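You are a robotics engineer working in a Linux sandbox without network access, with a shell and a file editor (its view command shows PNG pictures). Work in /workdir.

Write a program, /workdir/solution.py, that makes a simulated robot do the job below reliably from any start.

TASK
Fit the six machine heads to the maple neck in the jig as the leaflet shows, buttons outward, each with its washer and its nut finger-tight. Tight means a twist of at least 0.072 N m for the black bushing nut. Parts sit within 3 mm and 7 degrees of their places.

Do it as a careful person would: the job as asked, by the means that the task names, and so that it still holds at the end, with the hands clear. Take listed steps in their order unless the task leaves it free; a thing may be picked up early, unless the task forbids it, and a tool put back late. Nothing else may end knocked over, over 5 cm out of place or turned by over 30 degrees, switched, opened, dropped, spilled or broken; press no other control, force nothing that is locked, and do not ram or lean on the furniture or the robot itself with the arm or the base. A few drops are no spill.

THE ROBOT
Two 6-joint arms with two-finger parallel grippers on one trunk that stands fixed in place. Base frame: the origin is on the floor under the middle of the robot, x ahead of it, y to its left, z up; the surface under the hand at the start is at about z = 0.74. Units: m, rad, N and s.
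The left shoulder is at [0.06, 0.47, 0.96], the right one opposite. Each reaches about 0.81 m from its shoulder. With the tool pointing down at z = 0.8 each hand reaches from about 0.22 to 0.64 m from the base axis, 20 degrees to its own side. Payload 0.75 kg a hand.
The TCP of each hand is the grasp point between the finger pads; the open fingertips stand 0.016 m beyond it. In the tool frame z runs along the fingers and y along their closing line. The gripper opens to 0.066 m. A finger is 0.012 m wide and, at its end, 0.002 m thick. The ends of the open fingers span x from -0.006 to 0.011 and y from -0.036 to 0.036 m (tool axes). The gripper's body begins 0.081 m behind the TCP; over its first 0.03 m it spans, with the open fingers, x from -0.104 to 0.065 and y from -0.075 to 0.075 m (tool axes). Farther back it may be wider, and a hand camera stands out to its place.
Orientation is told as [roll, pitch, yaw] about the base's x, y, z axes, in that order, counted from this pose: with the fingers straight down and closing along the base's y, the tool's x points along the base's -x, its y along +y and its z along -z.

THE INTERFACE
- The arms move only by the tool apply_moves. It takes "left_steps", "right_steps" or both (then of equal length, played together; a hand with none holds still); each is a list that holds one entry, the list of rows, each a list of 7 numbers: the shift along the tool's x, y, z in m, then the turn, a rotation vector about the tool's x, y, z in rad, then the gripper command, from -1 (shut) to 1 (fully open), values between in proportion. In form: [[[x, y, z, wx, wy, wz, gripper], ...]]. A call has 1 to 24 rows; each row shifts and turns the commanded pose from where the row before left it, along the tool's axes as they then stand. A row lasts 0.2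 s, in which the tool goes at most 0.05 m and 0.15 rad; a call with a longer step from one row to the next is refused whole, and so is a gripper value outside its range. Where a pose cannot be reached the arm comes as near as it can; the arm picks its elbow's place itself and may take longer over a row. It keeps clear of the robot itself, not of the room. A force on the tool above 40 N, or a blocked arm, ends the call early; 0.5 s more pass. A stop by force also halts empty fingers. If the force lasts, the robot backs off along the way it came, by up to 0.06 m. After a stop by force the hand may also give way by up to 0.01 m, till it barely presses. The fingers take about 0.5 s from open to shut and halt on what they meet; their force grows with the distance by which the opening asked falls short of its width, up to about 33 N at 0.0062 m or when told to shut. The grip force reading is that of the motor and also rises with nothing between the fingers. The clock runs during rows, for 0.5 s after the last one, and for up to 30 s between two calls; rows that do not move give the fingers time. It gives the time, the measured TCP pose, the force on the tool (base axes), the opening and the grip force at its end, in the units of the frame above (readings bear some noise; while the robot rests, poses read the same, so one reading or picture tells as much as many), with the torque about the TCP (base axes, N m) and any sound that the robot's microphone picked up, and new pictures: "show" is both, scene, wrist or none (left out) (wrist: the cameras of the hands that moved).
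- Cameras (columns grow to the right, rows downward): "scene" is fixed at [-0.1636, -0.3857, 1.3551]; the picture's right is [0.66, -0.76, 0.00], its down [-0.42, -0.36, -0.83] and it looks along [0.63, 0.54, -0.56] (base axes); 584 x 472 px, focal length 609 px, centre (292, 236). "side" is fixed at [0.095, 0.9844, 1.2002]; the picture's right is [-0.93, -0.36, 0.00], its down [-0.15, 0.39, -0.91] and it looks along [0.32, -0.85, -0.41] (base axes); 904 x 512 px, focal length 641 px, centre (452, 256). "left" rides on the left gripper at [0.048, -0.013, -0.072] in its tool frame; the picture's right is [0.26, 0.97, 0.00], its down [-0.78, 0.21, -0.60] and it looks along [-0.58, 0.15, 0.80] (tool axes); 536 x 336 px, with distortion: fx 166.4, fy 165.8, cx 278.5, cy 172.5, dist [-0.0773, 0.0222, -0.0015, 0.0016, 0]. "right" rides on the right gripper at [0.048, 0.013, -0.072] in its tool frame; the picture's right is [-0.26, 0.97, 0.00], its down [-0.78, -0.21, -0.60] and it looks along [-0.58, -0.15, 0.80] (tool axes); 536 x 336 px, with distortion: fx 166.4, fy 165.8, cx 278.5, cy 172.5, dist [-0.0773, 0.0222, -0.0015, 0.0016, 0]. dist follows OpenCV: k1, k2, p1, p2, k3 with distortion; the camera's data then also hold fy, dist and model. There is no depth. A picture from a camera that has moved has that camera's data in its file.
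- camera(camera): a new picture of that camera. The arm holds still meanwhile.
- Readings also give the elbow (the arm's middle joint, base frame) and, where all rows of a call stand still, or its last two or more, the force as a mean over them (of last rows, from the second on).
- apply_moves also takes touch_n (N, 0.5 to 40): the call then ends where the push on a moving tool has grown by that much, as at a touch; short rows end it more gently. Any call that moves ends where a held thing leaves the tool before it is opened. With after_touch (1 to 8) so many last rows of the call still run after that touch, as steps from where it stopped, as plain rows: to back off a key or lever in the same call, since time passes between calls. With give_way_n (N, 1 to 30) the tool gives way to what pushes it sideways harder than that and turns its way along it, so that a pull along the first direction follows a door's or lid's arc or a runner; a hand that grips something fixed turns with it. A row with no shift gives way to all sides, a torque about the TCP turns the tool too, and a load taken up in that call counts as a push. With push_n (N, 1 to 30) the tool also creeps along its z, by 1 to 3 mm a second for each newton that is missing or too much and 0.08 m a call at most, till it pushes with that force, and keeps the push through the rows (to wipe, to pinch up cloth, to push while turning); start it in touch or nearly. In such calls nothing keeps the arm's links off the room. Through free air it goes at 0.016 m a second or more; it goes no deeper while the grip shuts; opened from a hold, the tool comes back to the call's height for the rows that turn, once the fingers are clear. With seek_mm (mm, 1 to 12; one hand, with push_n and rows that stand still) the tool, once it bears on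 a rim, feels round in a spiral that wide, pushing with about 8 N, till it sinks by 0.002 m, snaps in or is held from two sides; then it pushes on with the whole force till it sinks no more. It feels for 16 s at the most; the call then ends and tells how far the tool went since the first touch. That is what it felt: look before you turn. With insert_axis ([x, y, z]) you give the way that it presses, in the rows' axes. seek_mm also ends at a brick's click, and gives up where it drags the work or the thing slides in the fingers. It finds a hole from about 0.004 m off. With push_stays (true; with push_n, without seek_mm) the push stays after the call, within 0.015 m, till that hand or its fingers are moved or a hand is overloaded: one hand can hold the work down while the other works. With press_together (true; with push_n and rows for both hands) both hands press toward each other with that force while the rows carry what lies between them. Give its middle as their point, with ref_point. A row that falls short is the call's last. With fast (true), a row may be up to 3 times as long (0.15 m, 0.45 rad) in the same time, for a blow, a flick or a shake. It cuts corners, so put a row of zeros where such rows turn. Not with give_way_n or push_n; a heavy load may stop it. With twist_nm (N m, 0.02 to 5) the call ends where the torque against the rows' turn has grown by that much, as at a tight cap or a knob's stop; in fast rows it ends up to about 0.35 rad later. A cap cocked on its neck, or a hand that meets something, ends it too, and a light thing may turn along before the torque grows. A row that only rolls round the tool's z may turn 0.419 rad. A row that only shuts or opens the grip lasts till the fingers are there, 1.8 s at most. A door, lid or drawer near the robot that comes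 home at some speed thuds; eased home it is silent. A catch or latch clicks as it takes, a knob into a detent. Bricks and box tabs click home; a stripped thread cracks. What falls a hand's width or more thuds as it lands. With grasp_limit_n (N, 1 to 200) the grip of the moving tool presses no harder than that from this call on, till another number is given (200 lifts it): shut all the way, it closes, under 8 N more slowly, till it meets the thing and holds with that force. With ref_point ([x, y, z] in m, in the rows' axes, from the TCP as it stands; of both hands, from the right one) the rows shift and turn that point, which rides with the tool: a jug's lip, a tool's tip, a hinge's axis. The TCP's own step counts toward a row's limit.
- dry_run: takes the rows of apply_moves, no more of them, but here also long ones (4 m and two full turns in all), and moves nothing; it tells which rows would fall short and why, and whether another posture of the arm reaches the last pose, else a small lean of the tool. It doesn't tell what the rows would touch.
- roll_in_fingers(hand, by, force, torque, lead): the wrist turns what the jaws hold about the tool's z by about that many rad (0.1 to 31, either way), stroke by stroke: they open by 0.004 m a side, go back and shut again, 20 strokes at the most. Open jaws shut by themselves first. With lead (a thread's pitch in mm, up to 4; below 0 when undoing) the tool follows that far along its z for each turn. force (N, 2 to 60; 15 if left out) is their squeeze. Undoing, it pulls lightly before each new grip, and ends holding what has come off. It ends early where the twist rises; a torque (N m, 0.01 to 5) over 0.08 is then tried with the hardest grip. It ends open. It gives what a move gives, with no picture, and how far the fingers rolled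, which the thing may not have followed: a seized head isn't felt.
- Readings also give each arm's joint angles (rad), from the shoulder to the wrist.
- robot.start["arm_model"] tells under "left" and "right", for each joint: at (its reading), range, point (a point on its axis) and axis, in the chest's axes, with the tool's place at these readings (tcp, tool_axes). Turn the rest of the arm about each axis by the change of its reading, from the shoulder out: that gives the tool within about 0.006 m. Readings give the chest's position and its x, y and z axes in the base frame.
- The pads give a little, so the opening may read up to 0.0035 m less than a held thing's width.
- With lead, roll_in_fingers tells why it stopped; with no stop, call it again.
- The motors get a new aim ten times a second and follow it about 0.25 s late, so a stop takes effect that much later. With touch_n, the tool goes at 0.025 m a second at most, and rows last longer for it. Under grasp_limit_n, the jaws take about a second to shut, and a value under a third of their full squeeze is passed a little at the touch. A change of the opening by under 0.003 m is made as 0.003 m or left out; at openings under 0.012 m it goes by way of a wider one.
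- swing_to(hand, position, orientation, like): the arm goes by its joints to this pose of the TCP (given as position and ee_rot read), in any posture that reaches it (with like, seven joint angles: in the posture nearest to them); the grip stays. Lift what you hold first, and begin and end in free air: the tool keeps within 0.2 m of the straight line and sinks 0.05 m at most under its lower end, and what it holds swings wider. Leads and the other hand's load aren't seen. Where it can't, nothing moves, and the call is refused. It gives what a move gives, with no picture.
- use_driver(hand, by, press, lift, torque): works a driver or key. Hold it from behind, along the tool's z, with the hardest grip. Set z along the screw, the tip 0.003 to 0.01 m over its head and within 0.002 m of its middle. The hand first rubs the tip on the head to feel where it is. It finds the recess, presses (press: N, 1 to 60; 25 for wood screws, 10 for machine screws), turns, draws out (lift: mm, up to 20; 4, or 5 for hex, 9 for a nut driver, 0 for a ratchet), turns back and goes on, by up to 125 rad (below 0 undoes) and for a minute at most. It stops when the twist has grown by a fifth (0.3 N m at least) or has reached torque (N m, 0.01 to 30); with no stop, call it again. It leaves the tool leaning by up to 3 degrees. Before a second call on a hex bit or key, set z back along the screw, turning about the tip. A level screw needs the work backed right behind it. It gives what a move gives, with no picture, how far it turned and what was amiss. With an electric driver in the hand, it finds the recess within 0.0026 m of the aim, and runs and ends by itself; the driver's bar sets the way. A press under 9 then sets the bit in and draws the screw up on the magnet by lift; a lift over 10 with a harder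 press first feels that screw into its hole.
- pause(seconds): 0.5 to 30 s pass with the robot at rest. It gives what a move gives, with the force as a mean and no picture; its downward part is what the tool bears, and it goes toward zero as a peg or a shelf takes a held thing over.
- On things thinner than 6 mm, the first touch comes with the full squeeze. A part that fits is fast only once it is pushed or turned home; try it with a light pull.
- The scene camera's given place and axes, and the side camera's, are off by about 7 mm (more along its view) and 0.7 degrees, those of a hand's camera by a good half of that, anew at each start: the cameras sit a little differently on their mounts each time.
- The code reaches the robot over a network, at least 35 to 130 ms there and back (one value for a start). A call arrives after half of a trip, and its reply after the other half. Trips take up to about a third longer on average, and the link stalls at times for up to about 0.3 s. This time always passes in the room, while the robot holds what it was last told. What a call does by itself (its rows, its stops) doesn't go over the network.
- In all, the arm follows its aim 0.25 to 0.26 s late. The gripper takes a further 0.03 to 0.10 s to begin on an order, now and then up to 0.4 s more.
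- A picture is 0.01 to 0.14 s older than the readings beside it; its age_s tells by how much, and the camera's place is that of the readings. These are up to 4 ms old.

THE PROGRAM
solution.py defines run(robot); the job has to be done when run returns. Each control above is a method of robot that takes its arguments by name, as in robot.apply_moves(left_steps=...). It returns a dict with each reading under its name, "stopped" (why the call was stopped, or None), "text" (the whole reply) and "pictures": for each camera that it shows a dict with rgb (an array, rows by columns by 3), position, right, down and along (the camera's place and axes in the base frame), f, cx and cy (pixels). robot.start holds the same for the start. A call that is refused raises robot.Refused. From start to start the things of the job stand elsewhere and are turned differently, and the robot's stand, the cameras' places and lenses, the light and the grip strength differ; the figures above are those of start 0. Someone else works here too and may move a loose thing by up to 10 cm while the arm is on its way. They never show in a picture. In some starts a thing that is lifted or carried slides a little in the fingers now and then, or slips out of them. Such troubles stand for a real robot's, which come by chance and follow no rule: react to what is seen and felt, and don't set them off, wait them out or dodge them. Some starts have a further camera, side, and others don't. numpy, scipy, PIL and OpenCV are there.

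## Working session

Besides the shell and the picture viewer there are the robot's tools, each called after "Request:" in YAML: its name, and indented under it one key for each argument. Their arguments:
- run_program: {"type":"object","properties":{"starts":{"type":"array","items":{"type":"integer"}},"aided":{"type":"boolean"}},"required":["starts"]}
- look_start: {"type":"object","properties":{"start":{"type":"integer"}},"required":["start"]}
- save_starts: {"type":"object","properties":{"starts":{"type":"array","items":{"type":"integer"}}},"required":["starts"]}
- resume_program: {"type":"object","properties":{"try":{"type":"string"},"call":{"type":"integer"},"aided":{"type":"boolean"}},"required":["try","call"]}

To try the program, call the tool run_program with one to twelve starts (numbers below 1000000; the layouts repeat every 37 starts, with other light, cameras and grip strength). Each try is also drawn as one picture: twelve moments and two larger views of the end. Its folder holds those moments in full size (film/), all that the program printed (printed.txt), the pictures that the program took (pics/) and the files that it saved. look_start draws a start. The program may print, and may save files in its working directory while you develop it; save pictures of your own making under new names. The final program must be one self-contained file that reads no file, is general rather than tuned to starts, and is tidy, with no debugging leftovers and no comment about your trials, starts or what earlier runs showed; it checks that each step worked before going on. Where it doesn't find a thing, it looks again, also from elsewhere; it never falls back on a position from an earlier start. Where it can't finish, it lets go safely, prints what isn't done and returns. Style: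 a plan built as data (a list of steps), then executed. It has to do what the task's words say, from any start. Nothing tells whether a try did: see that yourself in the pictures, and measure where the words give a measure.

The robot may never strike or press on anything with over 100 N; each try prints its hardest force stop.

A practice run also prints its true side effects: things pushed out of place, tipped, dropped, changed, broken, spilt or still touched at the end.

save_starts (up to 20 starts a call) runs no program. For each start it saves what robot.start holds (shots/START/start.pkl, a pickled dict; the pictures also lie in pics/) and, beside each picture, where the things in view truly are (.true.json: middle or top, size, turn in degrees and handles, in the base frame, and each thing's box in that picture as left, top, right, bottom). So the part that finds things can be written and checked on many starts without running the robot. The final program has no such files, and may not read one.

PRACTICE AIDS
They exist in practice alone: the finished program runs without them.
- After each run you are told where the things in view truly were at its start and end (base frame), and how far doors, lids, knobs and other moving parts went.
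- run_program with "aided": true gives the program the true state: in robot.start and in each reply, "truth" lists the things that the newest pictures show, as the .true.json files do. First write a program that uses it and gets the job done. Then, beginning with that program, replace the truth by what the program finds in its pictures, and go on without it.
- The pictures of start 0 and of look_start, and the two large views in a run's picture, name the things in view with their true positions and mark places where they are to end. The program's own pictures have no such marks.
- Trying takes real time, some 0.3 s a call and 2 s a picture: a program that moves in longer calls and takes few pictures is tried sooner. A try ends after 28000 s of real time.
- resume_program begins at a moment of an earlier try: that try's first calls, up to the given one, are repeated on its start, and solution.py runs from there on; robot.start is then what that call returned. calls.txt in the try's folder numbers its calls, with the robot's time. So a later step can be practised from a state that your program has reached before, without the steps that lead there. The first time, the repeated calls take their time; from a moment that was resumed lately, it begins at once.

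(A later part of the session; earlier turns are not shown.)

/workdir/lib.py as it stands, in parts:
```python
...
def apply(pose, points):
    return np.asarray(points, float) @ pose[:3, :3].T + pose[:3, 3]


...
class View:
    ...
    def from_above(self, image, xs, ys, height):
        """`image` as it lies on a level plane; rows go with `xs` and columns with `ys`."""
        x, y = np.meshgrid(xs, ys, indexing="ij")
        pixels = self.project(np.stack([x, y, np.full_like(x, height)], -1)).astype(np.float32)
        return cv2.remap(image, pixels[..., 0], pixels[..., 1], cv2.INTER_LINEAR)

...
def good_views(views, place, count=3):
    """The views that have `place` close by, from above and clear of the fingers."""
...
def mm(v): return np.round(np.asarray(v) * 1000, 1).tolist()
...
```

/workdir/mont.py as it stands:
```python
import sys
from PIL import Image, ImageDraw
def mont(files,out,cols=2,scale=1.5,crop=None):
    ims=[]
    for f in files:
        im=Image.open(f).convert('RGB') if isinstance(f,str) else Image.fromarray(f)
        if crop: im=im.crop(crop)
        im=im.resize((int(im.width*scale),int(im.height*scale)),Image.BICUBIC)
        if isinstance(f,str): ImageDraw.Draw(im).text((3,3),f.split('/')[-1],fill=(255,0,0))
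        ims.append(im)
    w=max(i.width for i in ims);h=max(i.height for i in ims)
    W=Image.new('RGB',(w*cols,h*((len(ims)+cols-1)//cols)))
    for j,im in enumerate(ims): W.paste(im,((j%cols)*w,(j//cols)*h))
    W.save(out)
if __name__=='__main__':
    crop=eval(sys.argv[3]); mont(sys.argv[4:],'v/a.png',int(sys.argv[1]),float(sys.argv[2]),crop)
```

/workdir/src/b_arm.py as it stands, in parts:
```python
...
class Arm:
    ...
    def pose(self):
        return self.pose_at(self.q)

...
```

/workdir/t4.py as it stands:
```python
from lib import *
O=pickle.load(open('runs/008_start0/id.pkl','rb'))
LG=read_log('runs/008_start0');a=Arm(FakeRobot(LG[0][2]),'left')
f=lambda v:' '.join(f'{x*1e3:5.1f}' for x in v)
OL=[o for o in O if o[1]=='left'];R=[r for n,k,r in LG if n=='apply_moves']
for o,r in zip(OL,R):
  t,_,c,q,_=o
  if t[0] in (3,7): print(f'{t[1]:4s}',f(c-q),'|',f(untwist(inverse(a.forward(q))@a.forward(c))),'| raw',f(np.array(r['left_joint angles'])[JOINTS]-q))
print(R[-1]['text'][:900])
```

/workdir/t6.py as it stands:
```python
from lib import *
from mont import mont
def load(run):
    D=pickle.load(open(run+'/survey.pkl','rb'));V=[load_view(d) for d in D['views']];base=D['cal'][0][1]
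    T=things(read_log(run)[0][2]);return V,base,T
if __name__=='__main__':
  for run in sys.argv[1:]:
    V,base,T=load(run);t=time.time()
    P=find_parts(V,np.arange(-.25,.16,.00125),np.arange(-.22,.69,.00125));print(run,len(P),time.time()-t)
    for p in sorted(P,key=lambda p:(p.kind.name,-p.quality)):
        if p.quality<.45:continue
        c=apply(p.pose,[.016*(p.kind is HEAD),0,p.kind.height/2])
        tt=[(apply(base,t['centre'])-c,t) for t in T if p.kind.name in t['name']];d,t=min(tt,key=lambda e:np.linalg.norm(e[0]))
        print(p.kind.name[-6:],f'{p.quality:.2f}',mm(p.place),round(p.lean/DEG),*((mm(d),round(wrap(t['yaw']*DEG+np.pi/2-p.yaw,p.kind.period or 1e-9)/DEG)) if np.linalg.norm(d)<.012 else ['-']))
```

```bash
cd /workdir; head -32 runs/011_start0/printed.txt | grep -v glide; F=$(ls runs/011_start0/pics/*_{left,right}.png | sort); python3 mont.py 3 1.5 "(110,0,460,230)" $(echo "$F" | sed -n '17,20p') $(echo "$F" | tail -5) && echo ok
```

```text
[0] carry 0 2.6 left 36 232 [-94.4, 240.9, 0.5]
[3] hover [-94.6, 239.9, 0.1] 0.93
[8] near [0.0, 0.0, 0.1] 0.78
[9] gripped 7.6 [1.1, -0.7, 0.6] [10.9, -1.3, 15.3]
[12] in hand [-0.1, 0.4, 0.2, -6.9, 14.5, 6.0] 0.8
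[16] above [0.2, -0.3, 6.9, -0.2, 0.3, 0.2]
[17] down [0.4, -0.7, -0.4, -0.4, 0.2, 0.3]
[18] in hand [0.4, -0.4, 0.5, -3.6, 23.0, 6.0] 0.64
[22] seated? [0.2, 0.0, -0.8, -0.6, -0.8, -0.5] 0.69
[22] saved head0
[22] carry 1 1.4 left 24 120 [-112.4, 524.2, 1.4]
[25] hover [-112.3, 524.5, 0.1] 0.91
[30] near [-0.7, 0.6, -1.3] 0.82
[31] gripped 7.8 [0.1, -0.9, -0.1] [6.8, -0.4, 17.3]
[34] in hand [-0.1, 0.3, 0.0, -3.7, 17.4, 18.2] 0.58
[42] above [0.1, 0.0, 6.7, -0.2, 0.1, -0.1]
[43] down [0.4, -0.1, 0.6, -0.1, -0.1, 0.3]
[44] in hand [0.1, 0.0, 0.3, -1.3, 5.0, -0.9] 0.92
[48] seated? [-0.6, 0.4, -0.6, 1.2, 1.0, -0.6] 0.72
[48] saved head1
[48] carry 2 1.0 left 18 180 [-77.0, 98.5, 0.5]
[51] hover [-77.6, 98.2, -0.2] 0.92
ok
```

View /workdir/v/a.png

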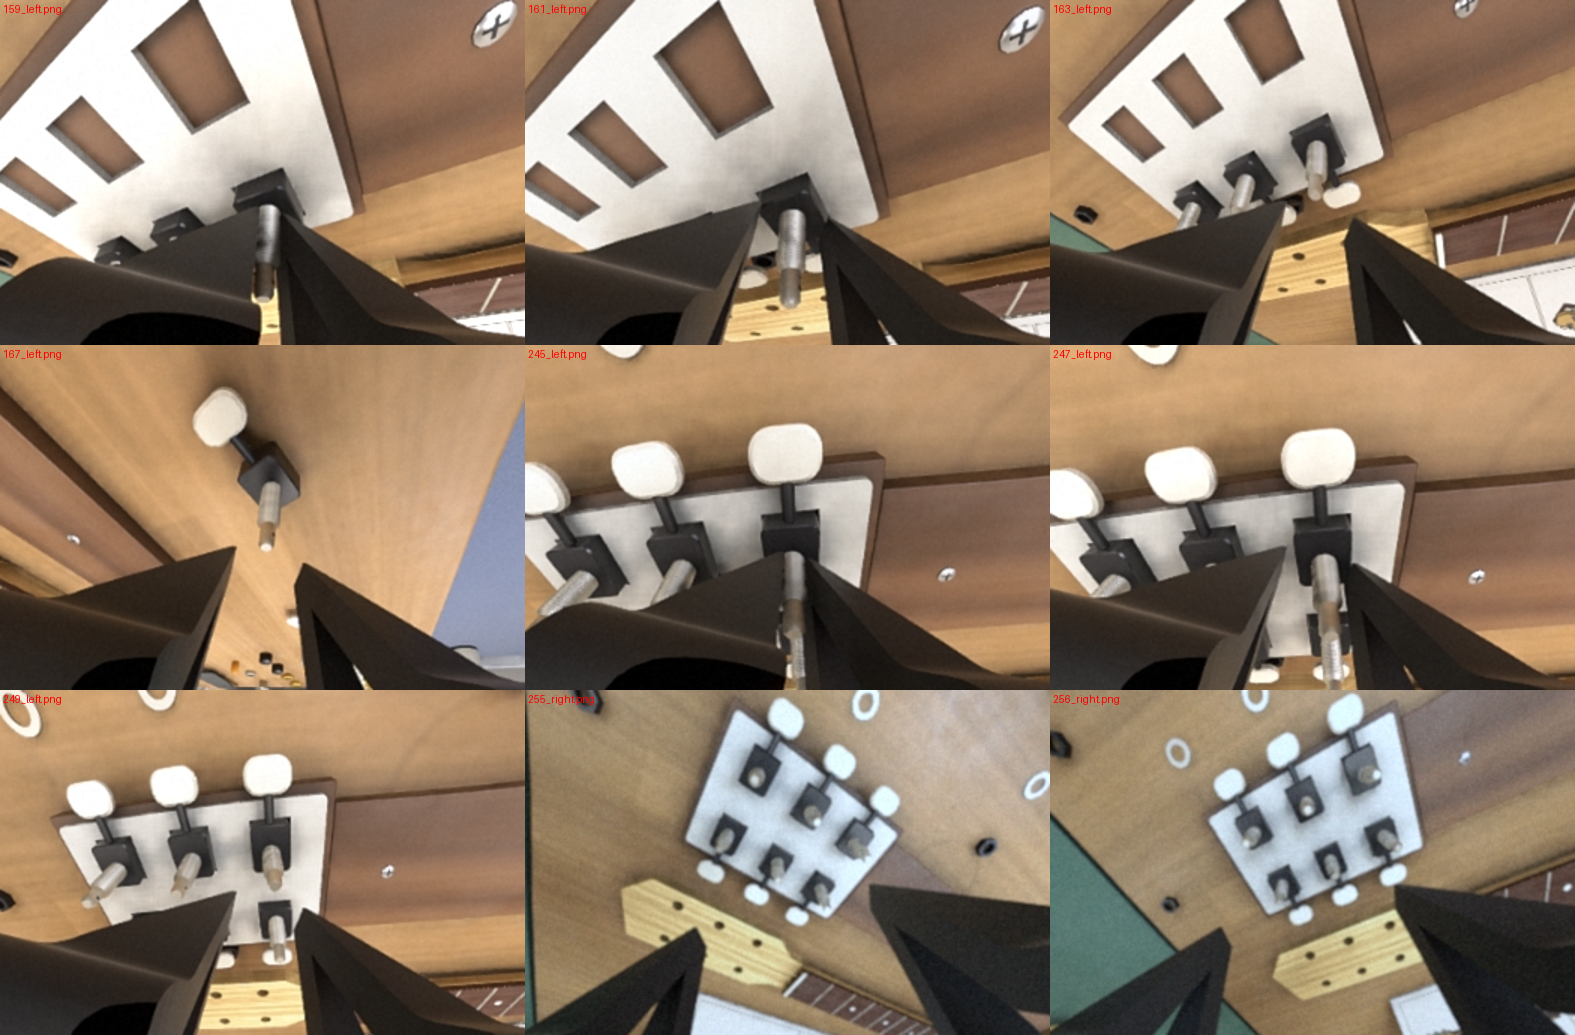

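```bash
cd /workdir
cat > t11.py <<'EOF'
from t6 import *
V,base,T=load('runs/010_start0');n=[t for t in T if 'neck' in t['name']][0];c=apply(base,n['centre']);print(mm(c))
xs=c[0]+np.arange(-.055,.055,.00025);ys=c[1]+np.arange(-.35,-.12,.00025)
B=good_views(V,np.array([c[0],c[1]-.25,0]),4);ims=[v.from_above(v.rgb,xs,ys,.014) for v in B]
print([mm(v.pose[:3,3]) for v in B])
for im in ims:
    im[::40,:6]=255;im[:6,::40]=255
ys=c[1]+np.arange(-.2,.36,.000305);xs=c[0]+np.arange(-.055,.055,.000305)
big=[v.from_above(v.rgb,xs,ys,.026) for v in (V[18],V[20])]
mont(ims,'v/b.png',2,.87);mont(big,'v/c.png',1,.87)
from PIL import Image
mont([np.vstack([np.array(Image.open('v/b.png'))[:,:1590],np.array(Image.open('v/c.png'))[:,:1590]])],'v/a.png',1,1)
EOF
python3 t11.py
```

```text
[130.4, 219.2, 12.7]
[[49.4, -79.0, 219.2], [3.5, -71.4, 204.6], [26.8, -144.6, 198.9], [61.4, 136.4, 151.8]]
```

View /workdir/v/a.png

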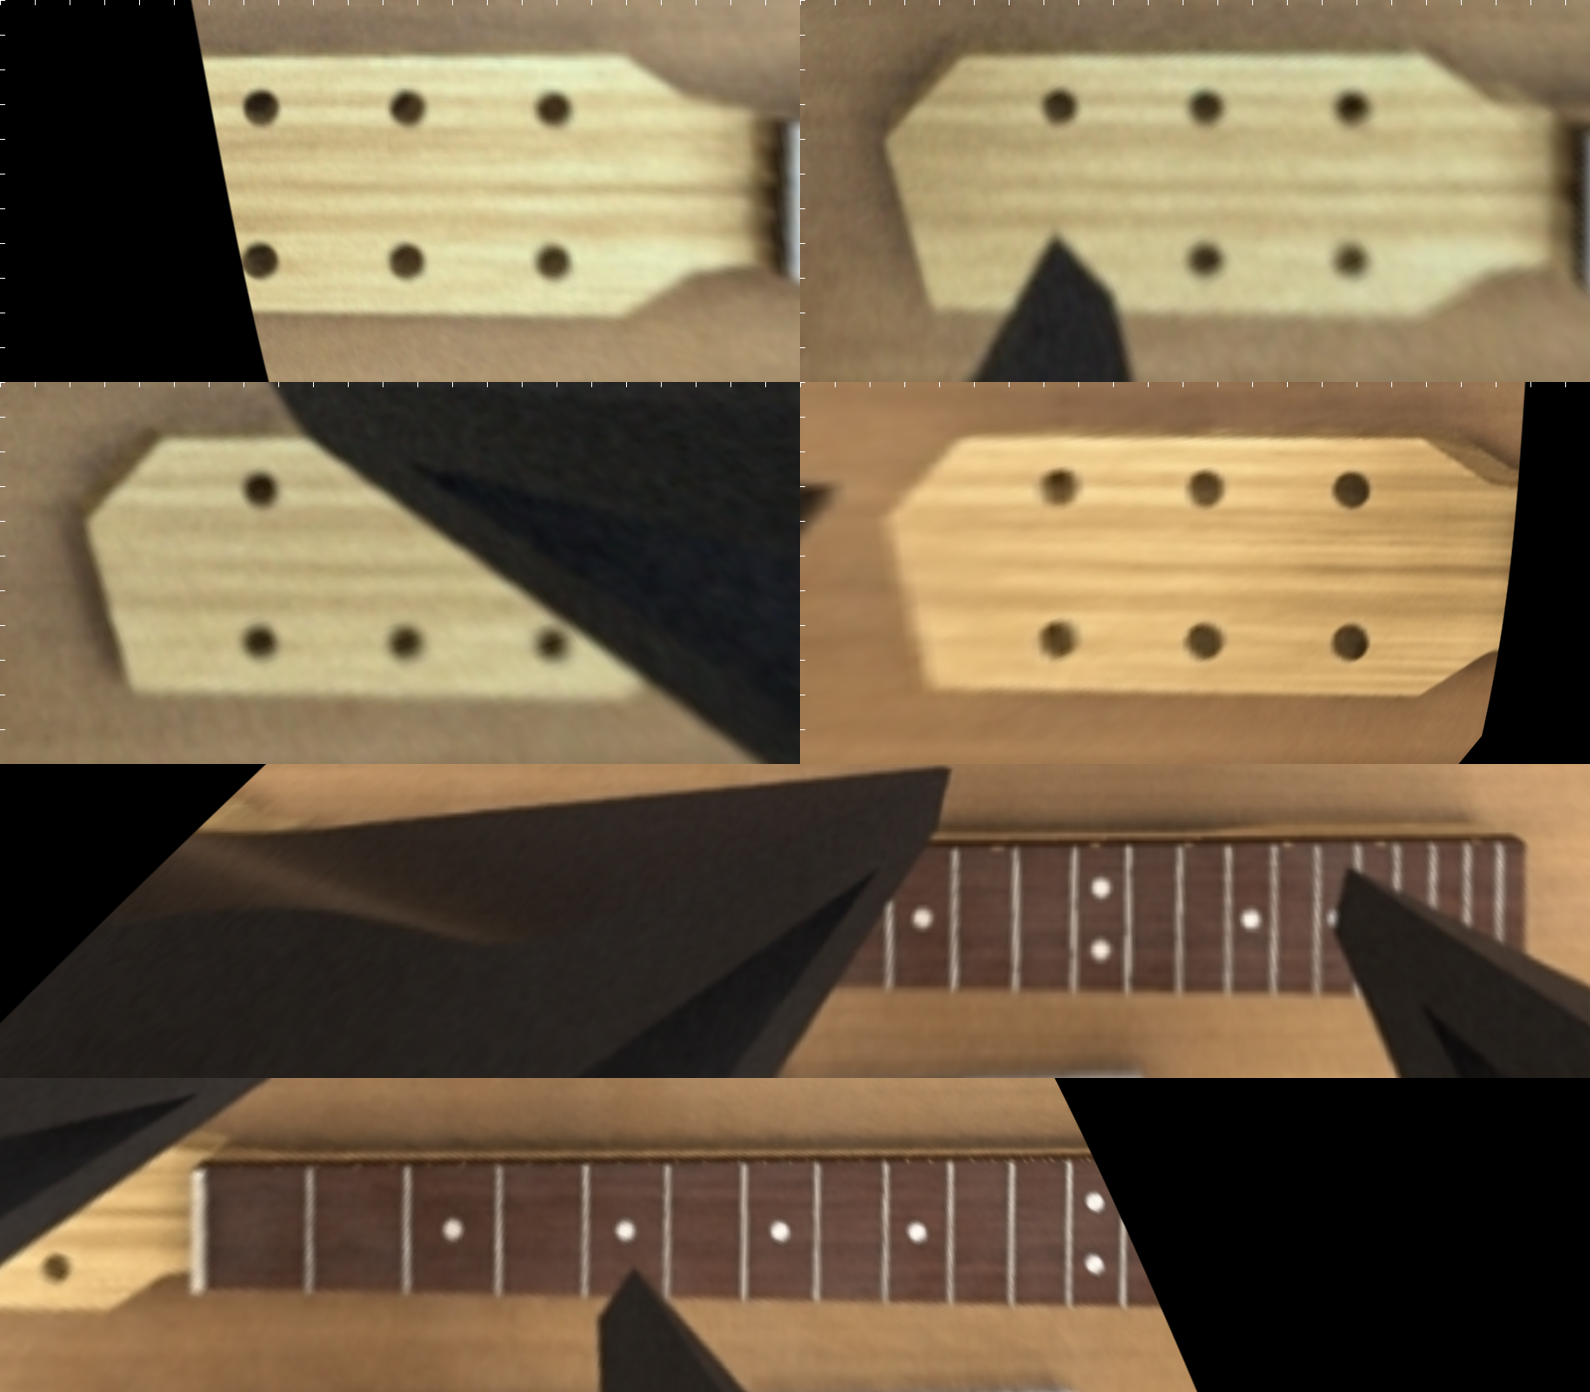

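```bash
cd /workdir && ls && wc -l src/*.py devtools.py && cat src/a_base.py src/b_arm.py
```

```text
__pycache__
build.sh
devtools.py
exp.py
geo.py
lib.py
lib0.py
mont.py
old
pics
runs
shots
solution.py
src
start0
t1.py
t10.py
t11.py
t2.py
t3.py
t4.py
t5.py
t6.py
t7.py
t8.py
t9.py
v
  105 src/a_base.py
  243 src/b_arm.py
  224 src/c_view.py
  200 src/d_parts.py
  112 src/e_cell.py
  101 src/f_plan.py
  109 src/g_job.py
   58 devtools.py
 1152 total
"""Fit six machine heads, the neck, six washers and six nuts in the jig.

Lengths are in metres and angles in radians. Places are given in the jig's frame: its origin lies on the
bench under the middle of the white plate, x points away from the robot, y toward the heel rest, z up.
"""
import functools
import itertools
from collections import namedtuple
from dataclasses import dataclass

import cv2
import numpy as np
from scipy.ndimage import gaussian_filter1d, map_coordinates

MM = 1e-3
DEG = np.pi / 180
UP = np.array([0.0, 0.0, 1.0])
BENCH_Z = 0.74


class Setback(Exception):
    """A step did not work out; it may be tried again."""


# ---------------------------------------------------------------------------------------------- geometry

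def rot(vector):
    return cv2.Rodrigues(np.asarray(vector, float))[0]


def rotvec(matrix):
    skew = np.array([matrix[2, 1] - matrix[1, 2], matrix[0, 2] - matrix[2, 0], matrix[1, 0] - matrix[0, 1]]) / 2
    sine, cosine = np.linalg.norm(skew), (np.trace(matrix) - 1) / 2
    if cosine < -0.99:
        return cv2.Rodrigues(np.ascontiguousarray(matrix))[0].ravel()
    return skew if sine < 1e-12 else skew * np.arctan2(sine, cosine) / sine


def rot_y(angle):
    c, s = np.cos(angle), np.sin(angle)
    return np.array([[c, 0, s], [0, 1.0, 0], [-s, 0, c]])


def rot_z(angle):
    c, s = np.cos(angle), np.sin(angle)
    return np.array([[c, -s, 0], [s, c, 0], [0, 0, 1.0]])


def frame(place=(0, 0, 0), axes=None):
    pose = np.eye(4)
    pose[:3, 3] = place
    if axes is not None:
        pose[:3, :3] = axes
    return pose


def inverse(pose):
    return frame(-pose[:3, :3].T @ pose[:3, 3], pose[:3, :3].T)


def apply(pose, points):
    return np.asarray(points, float) @ pose[:3, :3].T + pose[:3, 3]


def twist(six):
    return frame(six[:3], rot(six[3:6]))


def untwist(pose):
    return np.r_[pose[:3, 3], rotvec(pose[:3, :3])]


def shifted(pose, by):
    return frame(pose[:3, 3] + by, pose[:3, :3])


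def between(a, b, share):
    turn = rotvec(a[:3, :3].T @ b[:3, :3])
    return frame(a[:3, 3] + share * (b[:3, 3] - a[:3, 3]), a[:3, :3] @ rot(share * turn))


def wrap(angle, period=2 * np.pi):
    return (angle + period / 2) % period - period / 2


def unit(vector):
    return vector / np.linalg.norm(vector, axis=-1, keepdims=True)


def heading_of(vector):
    return np.arctan2(vector[1], vector[0])


def along(heading):
    return np.array([np.cos(heading), np.sin(heading), 0.0])


FINGERS_DOWN = np.diag([-1.0, 1.0, -1.0])


def hand_axes(heading, tilt=0.0):
    """Tool axes with a level closing line and the fingers leaning by `tilt` toward `heading`."""
    return rot_z(heading) @ rot_y(-tilt) @ FINGERS_DOWN


# -------------------------------------------------------------------------------------------------- arms

JOINTS = [0, 1, 3, 4, 5, 6]
UPPER_ARM, FOREARM, WRIST_TO_TCP = np.array([0.05955, 0.0, 0.3]), 0.3, 0.1997
TCP_TO_TIPS = frame([3.3 * MM, 0, 15.7 * MM])
FULL_OPENING = 0.066
LOWEST = np.array([-3.0, -1.7, 0.33, -2.9, -1.75, -2.98])
HIGHEST = np.array([3.0, 1.195, 2.9, 2.9, 2.12, 2.98])
NOTICED = np.array([1.0, 2.0, 2.5, 2.0, 2.0, 2.0]) * 1e-3      # joint steps below this count as standing still


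class Arm:
    """One arm: its kinematics, its calibration and closed-loop moves of the point between its fingertips."""

    def __init__(self, robot, side):
        self.robot, self.side = robot, side
        mirror = 1.0 if side == "left" else -1.0
        self.signs = np.array([-mirror, 1, 1, -mirror, 1, -mirror])
        self.shoulder = np.array(robot.start["arm_model"][side]["point"][1]) + robot.start["chest position"]
        view, right = unit(np.array([-0.5765, 0.1532 * mirror, 0.8026])), np.array([0.2568 * mirror, 0.9665, 0])
        right = unit(right - view * (right @ view))
        self.mount = frame([0.048, -0.013 * mirror, -0.072], np.array([right, np.cross(view, right), view]).T)
        self.errors = np.zeros(18)                  # joint zeros, camera mount, shoulder
        self.base = frame([0, 0, -BENCH_Z])         # from the robot's base frame to the jig's
        self.opening = FULL_OPENING
        self.read(robot.start)
        self.lead = self.dead_band(self.q)[0]         # how far the motors' aim is ahead of the readings

    # Kinematics of the readings, in the robot's base frame.

    def forward(self, q, jacobian=False):
        q = q * self.signs
        waist = rot_z(q[0])
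        elbow = self.shoulder + waist @ rot_y(q[1]) @ UPPER_ARM
        forearm = waist @ rot_y(q[1] + q[2])
        wrist = elbow + forearm[:, 2] * FOREARM
        rolled = forearm @ rot_z(q[3])
        axes = rolled @ rot_y(q[4]) @ rot_z(q[5])
        tcp = wrist + axes[:, 2] * WRIST_TO_TCP
        if not jacobian:
            return frame(tcp, axes)
        pins = np.array([UP, waist[:, 1], waist[:, 1], forearm[:, 2], rolled[:, 1], axes[:, 2]]) * self.signs[:, None]
        levers = tcp - np.array([self.shoulder, self.shoulder, elbow, wrist, wrist, wrist])
        return np.vstack([np.cross(pins, levers).T, pins.T])

    def backward(self, tcp):
        wrist = tcp[:3, 3] - tcp[:3, 2] * WRIST_TO_TCP - self.shoulder
        upper, crook = np.linalg.norm(UPPER_ARM), np.arctan2(UPPER_ARM[0], UPPER_ARM[2])
        cosine = (wrist @ wrist - upper ** 2 - FOREARM ** 2) / (2 * upper * FOREARM)
        if abs(cosine) > 1:
            return None
        bend, waist = np.arccos(cosine), heading_of(wrist)
        lift = (np.arctan2(np.hypot(*wrist[:2]), wrist[2]) - crook
                - np.arctan2(FOREARM * np.sin(bend), upper + FOREARM * cosine))
        rest = (rot_z(waist) @ rot_y(lift + bend + crook)).T @ tcp[:3, :3]
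        return self.signs * [waist, lift, bend + crook, np.arctan2(rest[1, 2], rest[0, 2]),
                             np.arccos(np.clip(rest[2, 2], -1, 1)), np.arctan2(rest[2, 1], -rest[2, 0])]

    def read(self, reply):
        self.reply = reply
        roll, pitch, yaw = reply[self.side + "_ee_rot"]
        axes = rot_z(yaw) @ rot_y(pitch) @ rot([roll, 0, 0]) @ FINGERS_DOWN
        q = np.array(reply[self.side + "_joint angles"])[JOINTS]
        rough = self.forward(q)
        miss = np.r_[reply[self.side + "_position"] - rough[:3, 3], rotvec(axes @ rough[:3, :3].T)]
        weights = np.array([10, 10, 10, 1, 1, 1.0])
        system = np.vstack([self.forward(q, True) * weights[:, None], np.eye(6)])
        self.q = q + np.linalg.lstsq(system, np.r_[miss * weights, np.zeros(6)], rcond=None)[0]
        self.width = reply[self.side + "_gripper_width"]

    # Calibrated poses, in the jig's frame.

    def footing(self, errors):
        return frame(self.shoulder) @ twist(errors[12:]) @ frame(-self.shoulder)

    def camera_pose(self, q, errors, base):
        return base @ self.footing(errors) @ self.forward(q + errors[:6]) @ self.mount @ twist(errors[6:12])

    def pose_at(self, q):
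        return self.base @ self.footing(self.errors) @ self.forward(q + self.errors[:6]) @ TCP_TO_TIPS

    @property
    def pose(self):
        return self.pose_at(self.q)

    @property
    def root(self):
        return apply(self.base, self.shoulder)

    def solve(self, pose, slack=0.0):
        """The joint readings that put the fingertips at `pose`, or None where it is out of reach."""
        q = self.backward(inverse(self.base @ self.footing(self.errors)) @ pose @ inverse(TCP_TO_TIPS))
        if q is None:
            return None
        q = wrap(q - self.errors[:6])
        fits = (q >= LOWEST - slack).all() and (q <= HIGHEST + slack).all() and q[4] > 0.12 - slack
        return q if fits else None

    def joints_for(self, pose):
        q = self.solve(pose, slack=0.025)
        if q is None:
            raise Setback(f"the {self.side} hand does not reach {np.round(pose[:3, 3], 3)}")
        return q

    # Moves.

    @staticmethod
    def dead_band(q):
        """The middle and the half width of the range of leads in which friction holds each joint still."""
        reach = abs(0.306 * np.sin(q[1] + 0.196) + FOREARM * np.sin(q[1] + q[2]))
        return np.array([0, -44 * reach, -6, 0, -4, 0]) * 1e-3, np.array([2.4, 2.5 + 25 * reach, 5.5, 2.6, 3.5, 2.4]) * 1e-3

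    def rows(self, aims):
        grip = 2 * self.opening / FULL_OPENING - 1
        poses = [self.forward(q) for q in [self.q + self.lead, *aims]]
        return [[*map(float, untwist(inverse(a) @ b)), float(grip)] for a, b in zip(poses, poses[1:])]

    def took(self, reply, aim, free):
        """Take in a reply. In free air the joints' dead bands tell how far the aim can be from the readings."""
        before = self.q
        self.read(reply)
        self.lead = aim - self.q
        (droop, friction), moved = self.dead_band(self.q), self.q - before
        if reply["stopped"]:
            self.lead = droop
        elif free:
            sliding = np.abs(moved) > 3 * NOTICED
            self.lead += 0.4 * sliding * (droop + friction * np.sign(moved) - self.lead)
            self.lead = np.clip(self.lead, droop - friction - 0.008, droop + friction + 0.008)

    def play(self, aims, free=True, look=False, **options):
        """Send the motors through `aims`, one a row."""
        aims = list(aims)
        while aims:
            batch, aims = aims[:24], aims[24:]
            show = {"show": "wrist"} if look and not aims else {}
            reply = self.robot.apply_moves(**{self.side + "_steps": [self.rows(batch)]}, **show, **options)
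            self.took(reply, batch[-1], free)
            if reply["stopped"]:
                break
        return self.reply["stopped"]

    def line(self, goals, stride, start=None):
        """Joint readings along straight lines through the fingertip poses `goals`."""
        path = [self.q if start is None else start]
        for goal in goals:
            first, start, last = path[-1], self.pose_at(path[-1]), self.joints_for(goal)
            step = untwist(inverse(start) @ goal)
            count = int(np.ceil(max(np.linalg.norm(step[:3]) / stride, np.linalg.norm(step[3:]) / 0.1, 1e-3)))
            for share in np.arange(1, count + 1) / count:
                q = self.solve(between(start, goal, share), slack=0.025)
                path.append(first + share * (last - first) if q is None else q)
        return path[1:]

    def arc(self, end, height):
        """Joint readings on the joints' direct way to `end`, kept above `height`."""
        lever, path = np.abs(end - self.q), []
        count = int(np.ceil(max(lever @ [0.6, 0.5, 0.3, 0.15, 0.15, 0] / 0.045, lever[3:].sum() / 0.13, 1e-3)))
        for q in np.linspace(self.q, end, count + 1)[1:]:
            pose = self.pose_at(q)
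            raised = self.solve(shifted(pose, max(0.0, height - pose[2, 3]) * UP))
            path.append(q if raised is None or np.abs(raised - q).max() > 0.8 else raised)
        return path

    def aims_along(self, path):
        """Aims that lead through the joint readings `path`, each pushed ahead by the friction to be met."""
        droop, friction = self.dead_band(self.q)
        aims, anchor, push = [], self.q.copy(), np.clip((self.lead - droop) / friction, -1, 1)
        for q in path:
            moving, (droop, friction) = np.abs(q - anchor) > NOTICED, self.dead_band(q)
            push, anchor = np.where(moving, np.sign(q - anchor), push), np.where(moving, q, anchor)
            aims.append(q + droop + push * friction)
        return self.in_rows(aims)

    def in_rows(self, aims):
        """Keep aims within the joints' ranges and split steps that are too long for one row."""
        rows, last = [], self.q + self.lead
        for aim in aims:
            aim = np.clip(aim, LOWEST - 0.06, HIGHEST + 0.025)
            step = untwist(inverse(self.forward(last)) @ self.forward(aim))
            count = int(max(np.linalg.norm(step[:3]) / 0.045, np.linalg.norm(step[3:]) / 0.135)) + 1
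            rows += list(np.linspace(last, aim, count + 1)[1:])
            last = aim
        return rows

    def follow(self, path, rest=0, **options):
        aims = self.aims_along(path)
        return self.play(aims + aims[-1:] * rest, **options)

    def move(self, *goals, stride=0.03, **options):
        return self.follow(self.line(goals, stride), **options)

    def hold(self, rows=1, **options):
        return self.play([self.q + self.lead] * rows, **options)

    def settle(self, goal, across=0.6 * MM, height=2.0 * MM, turn=1.0 * DEG, tries=10):
        """Close in on `goal` until the readings say that the fingertips are there."""
        target = self.joints_for(goal)
        for _ in range(tries):
            pose = self.pose
            miss, askew = goal[:3, 3] - pose[:3, 3], rotvec(goal[:3, :3] @ pose[:3, :3].T)
            if np.hypot(*miss[:2]) < across and abs(miss[2]) < height and np.linalg.norm(askew) < turn:
                return True
            step = self.fewest_joints(target - self.q, across, height, turn)
            droop, friction = self.dead_band(self.q)
            aim = self.q + np.where(step != 0, step + droop + friction * np.sign(step),
                                    np.clip(self.lead, droop - 0.5 * friction, droop + 0.5 * friction))
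            stuck = self.q
            self.play(self.in_rows([aim]))
            refused = (step != 0) & ((self.q - stuck) * np.sign(step) < 0.3 * np.abs(step))
            self.lead -= refused * np.sign(step) * 0.3 * friction
        return False

    def fewest_joints(self, miss, across, height, turn):
        """The joint step that best makes up for the joint error `miss`, counting each joint that moves as a risk."""
        weights = 1 / np.array([across, across, height, turn, turn, turn])
        effect = self.forward(self.q, True) * weights[:, None]
        wanted, scatter = effect @ miss, np.sum((effect * NOTICED) ** 2, axis=0)
        options = []
        for used in itertools.product((False, True), repeat=6):
            used, step = np.array(used), np.zeros(6)
            if used.any():
                part = effect[:, used]
                step[used] = np.linalg.solve(part.T @ part + 200 * np.eye(used.sum()), part.T @ wanted)
                options.append((np.sum((wanted - effect @ step) ** 2) + 0.3 * scatter[used].sum(), step))
        return min(options, key=lambda option: option[0])[1]

    def grip(self, opening, force=None, **options):
        self.opening = opening
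        if force:
            options["grasp_limit_n"] = force
        self.hold(free=False, **options)
        return self.width

    def look(self):
        """A picture from the hand's camera, taken at rest."""
        self.hold(2, free=False, look=True)
        return self.seen()

    def seen(self):
        return View(self.reply["pictures"][self.side], self)
```

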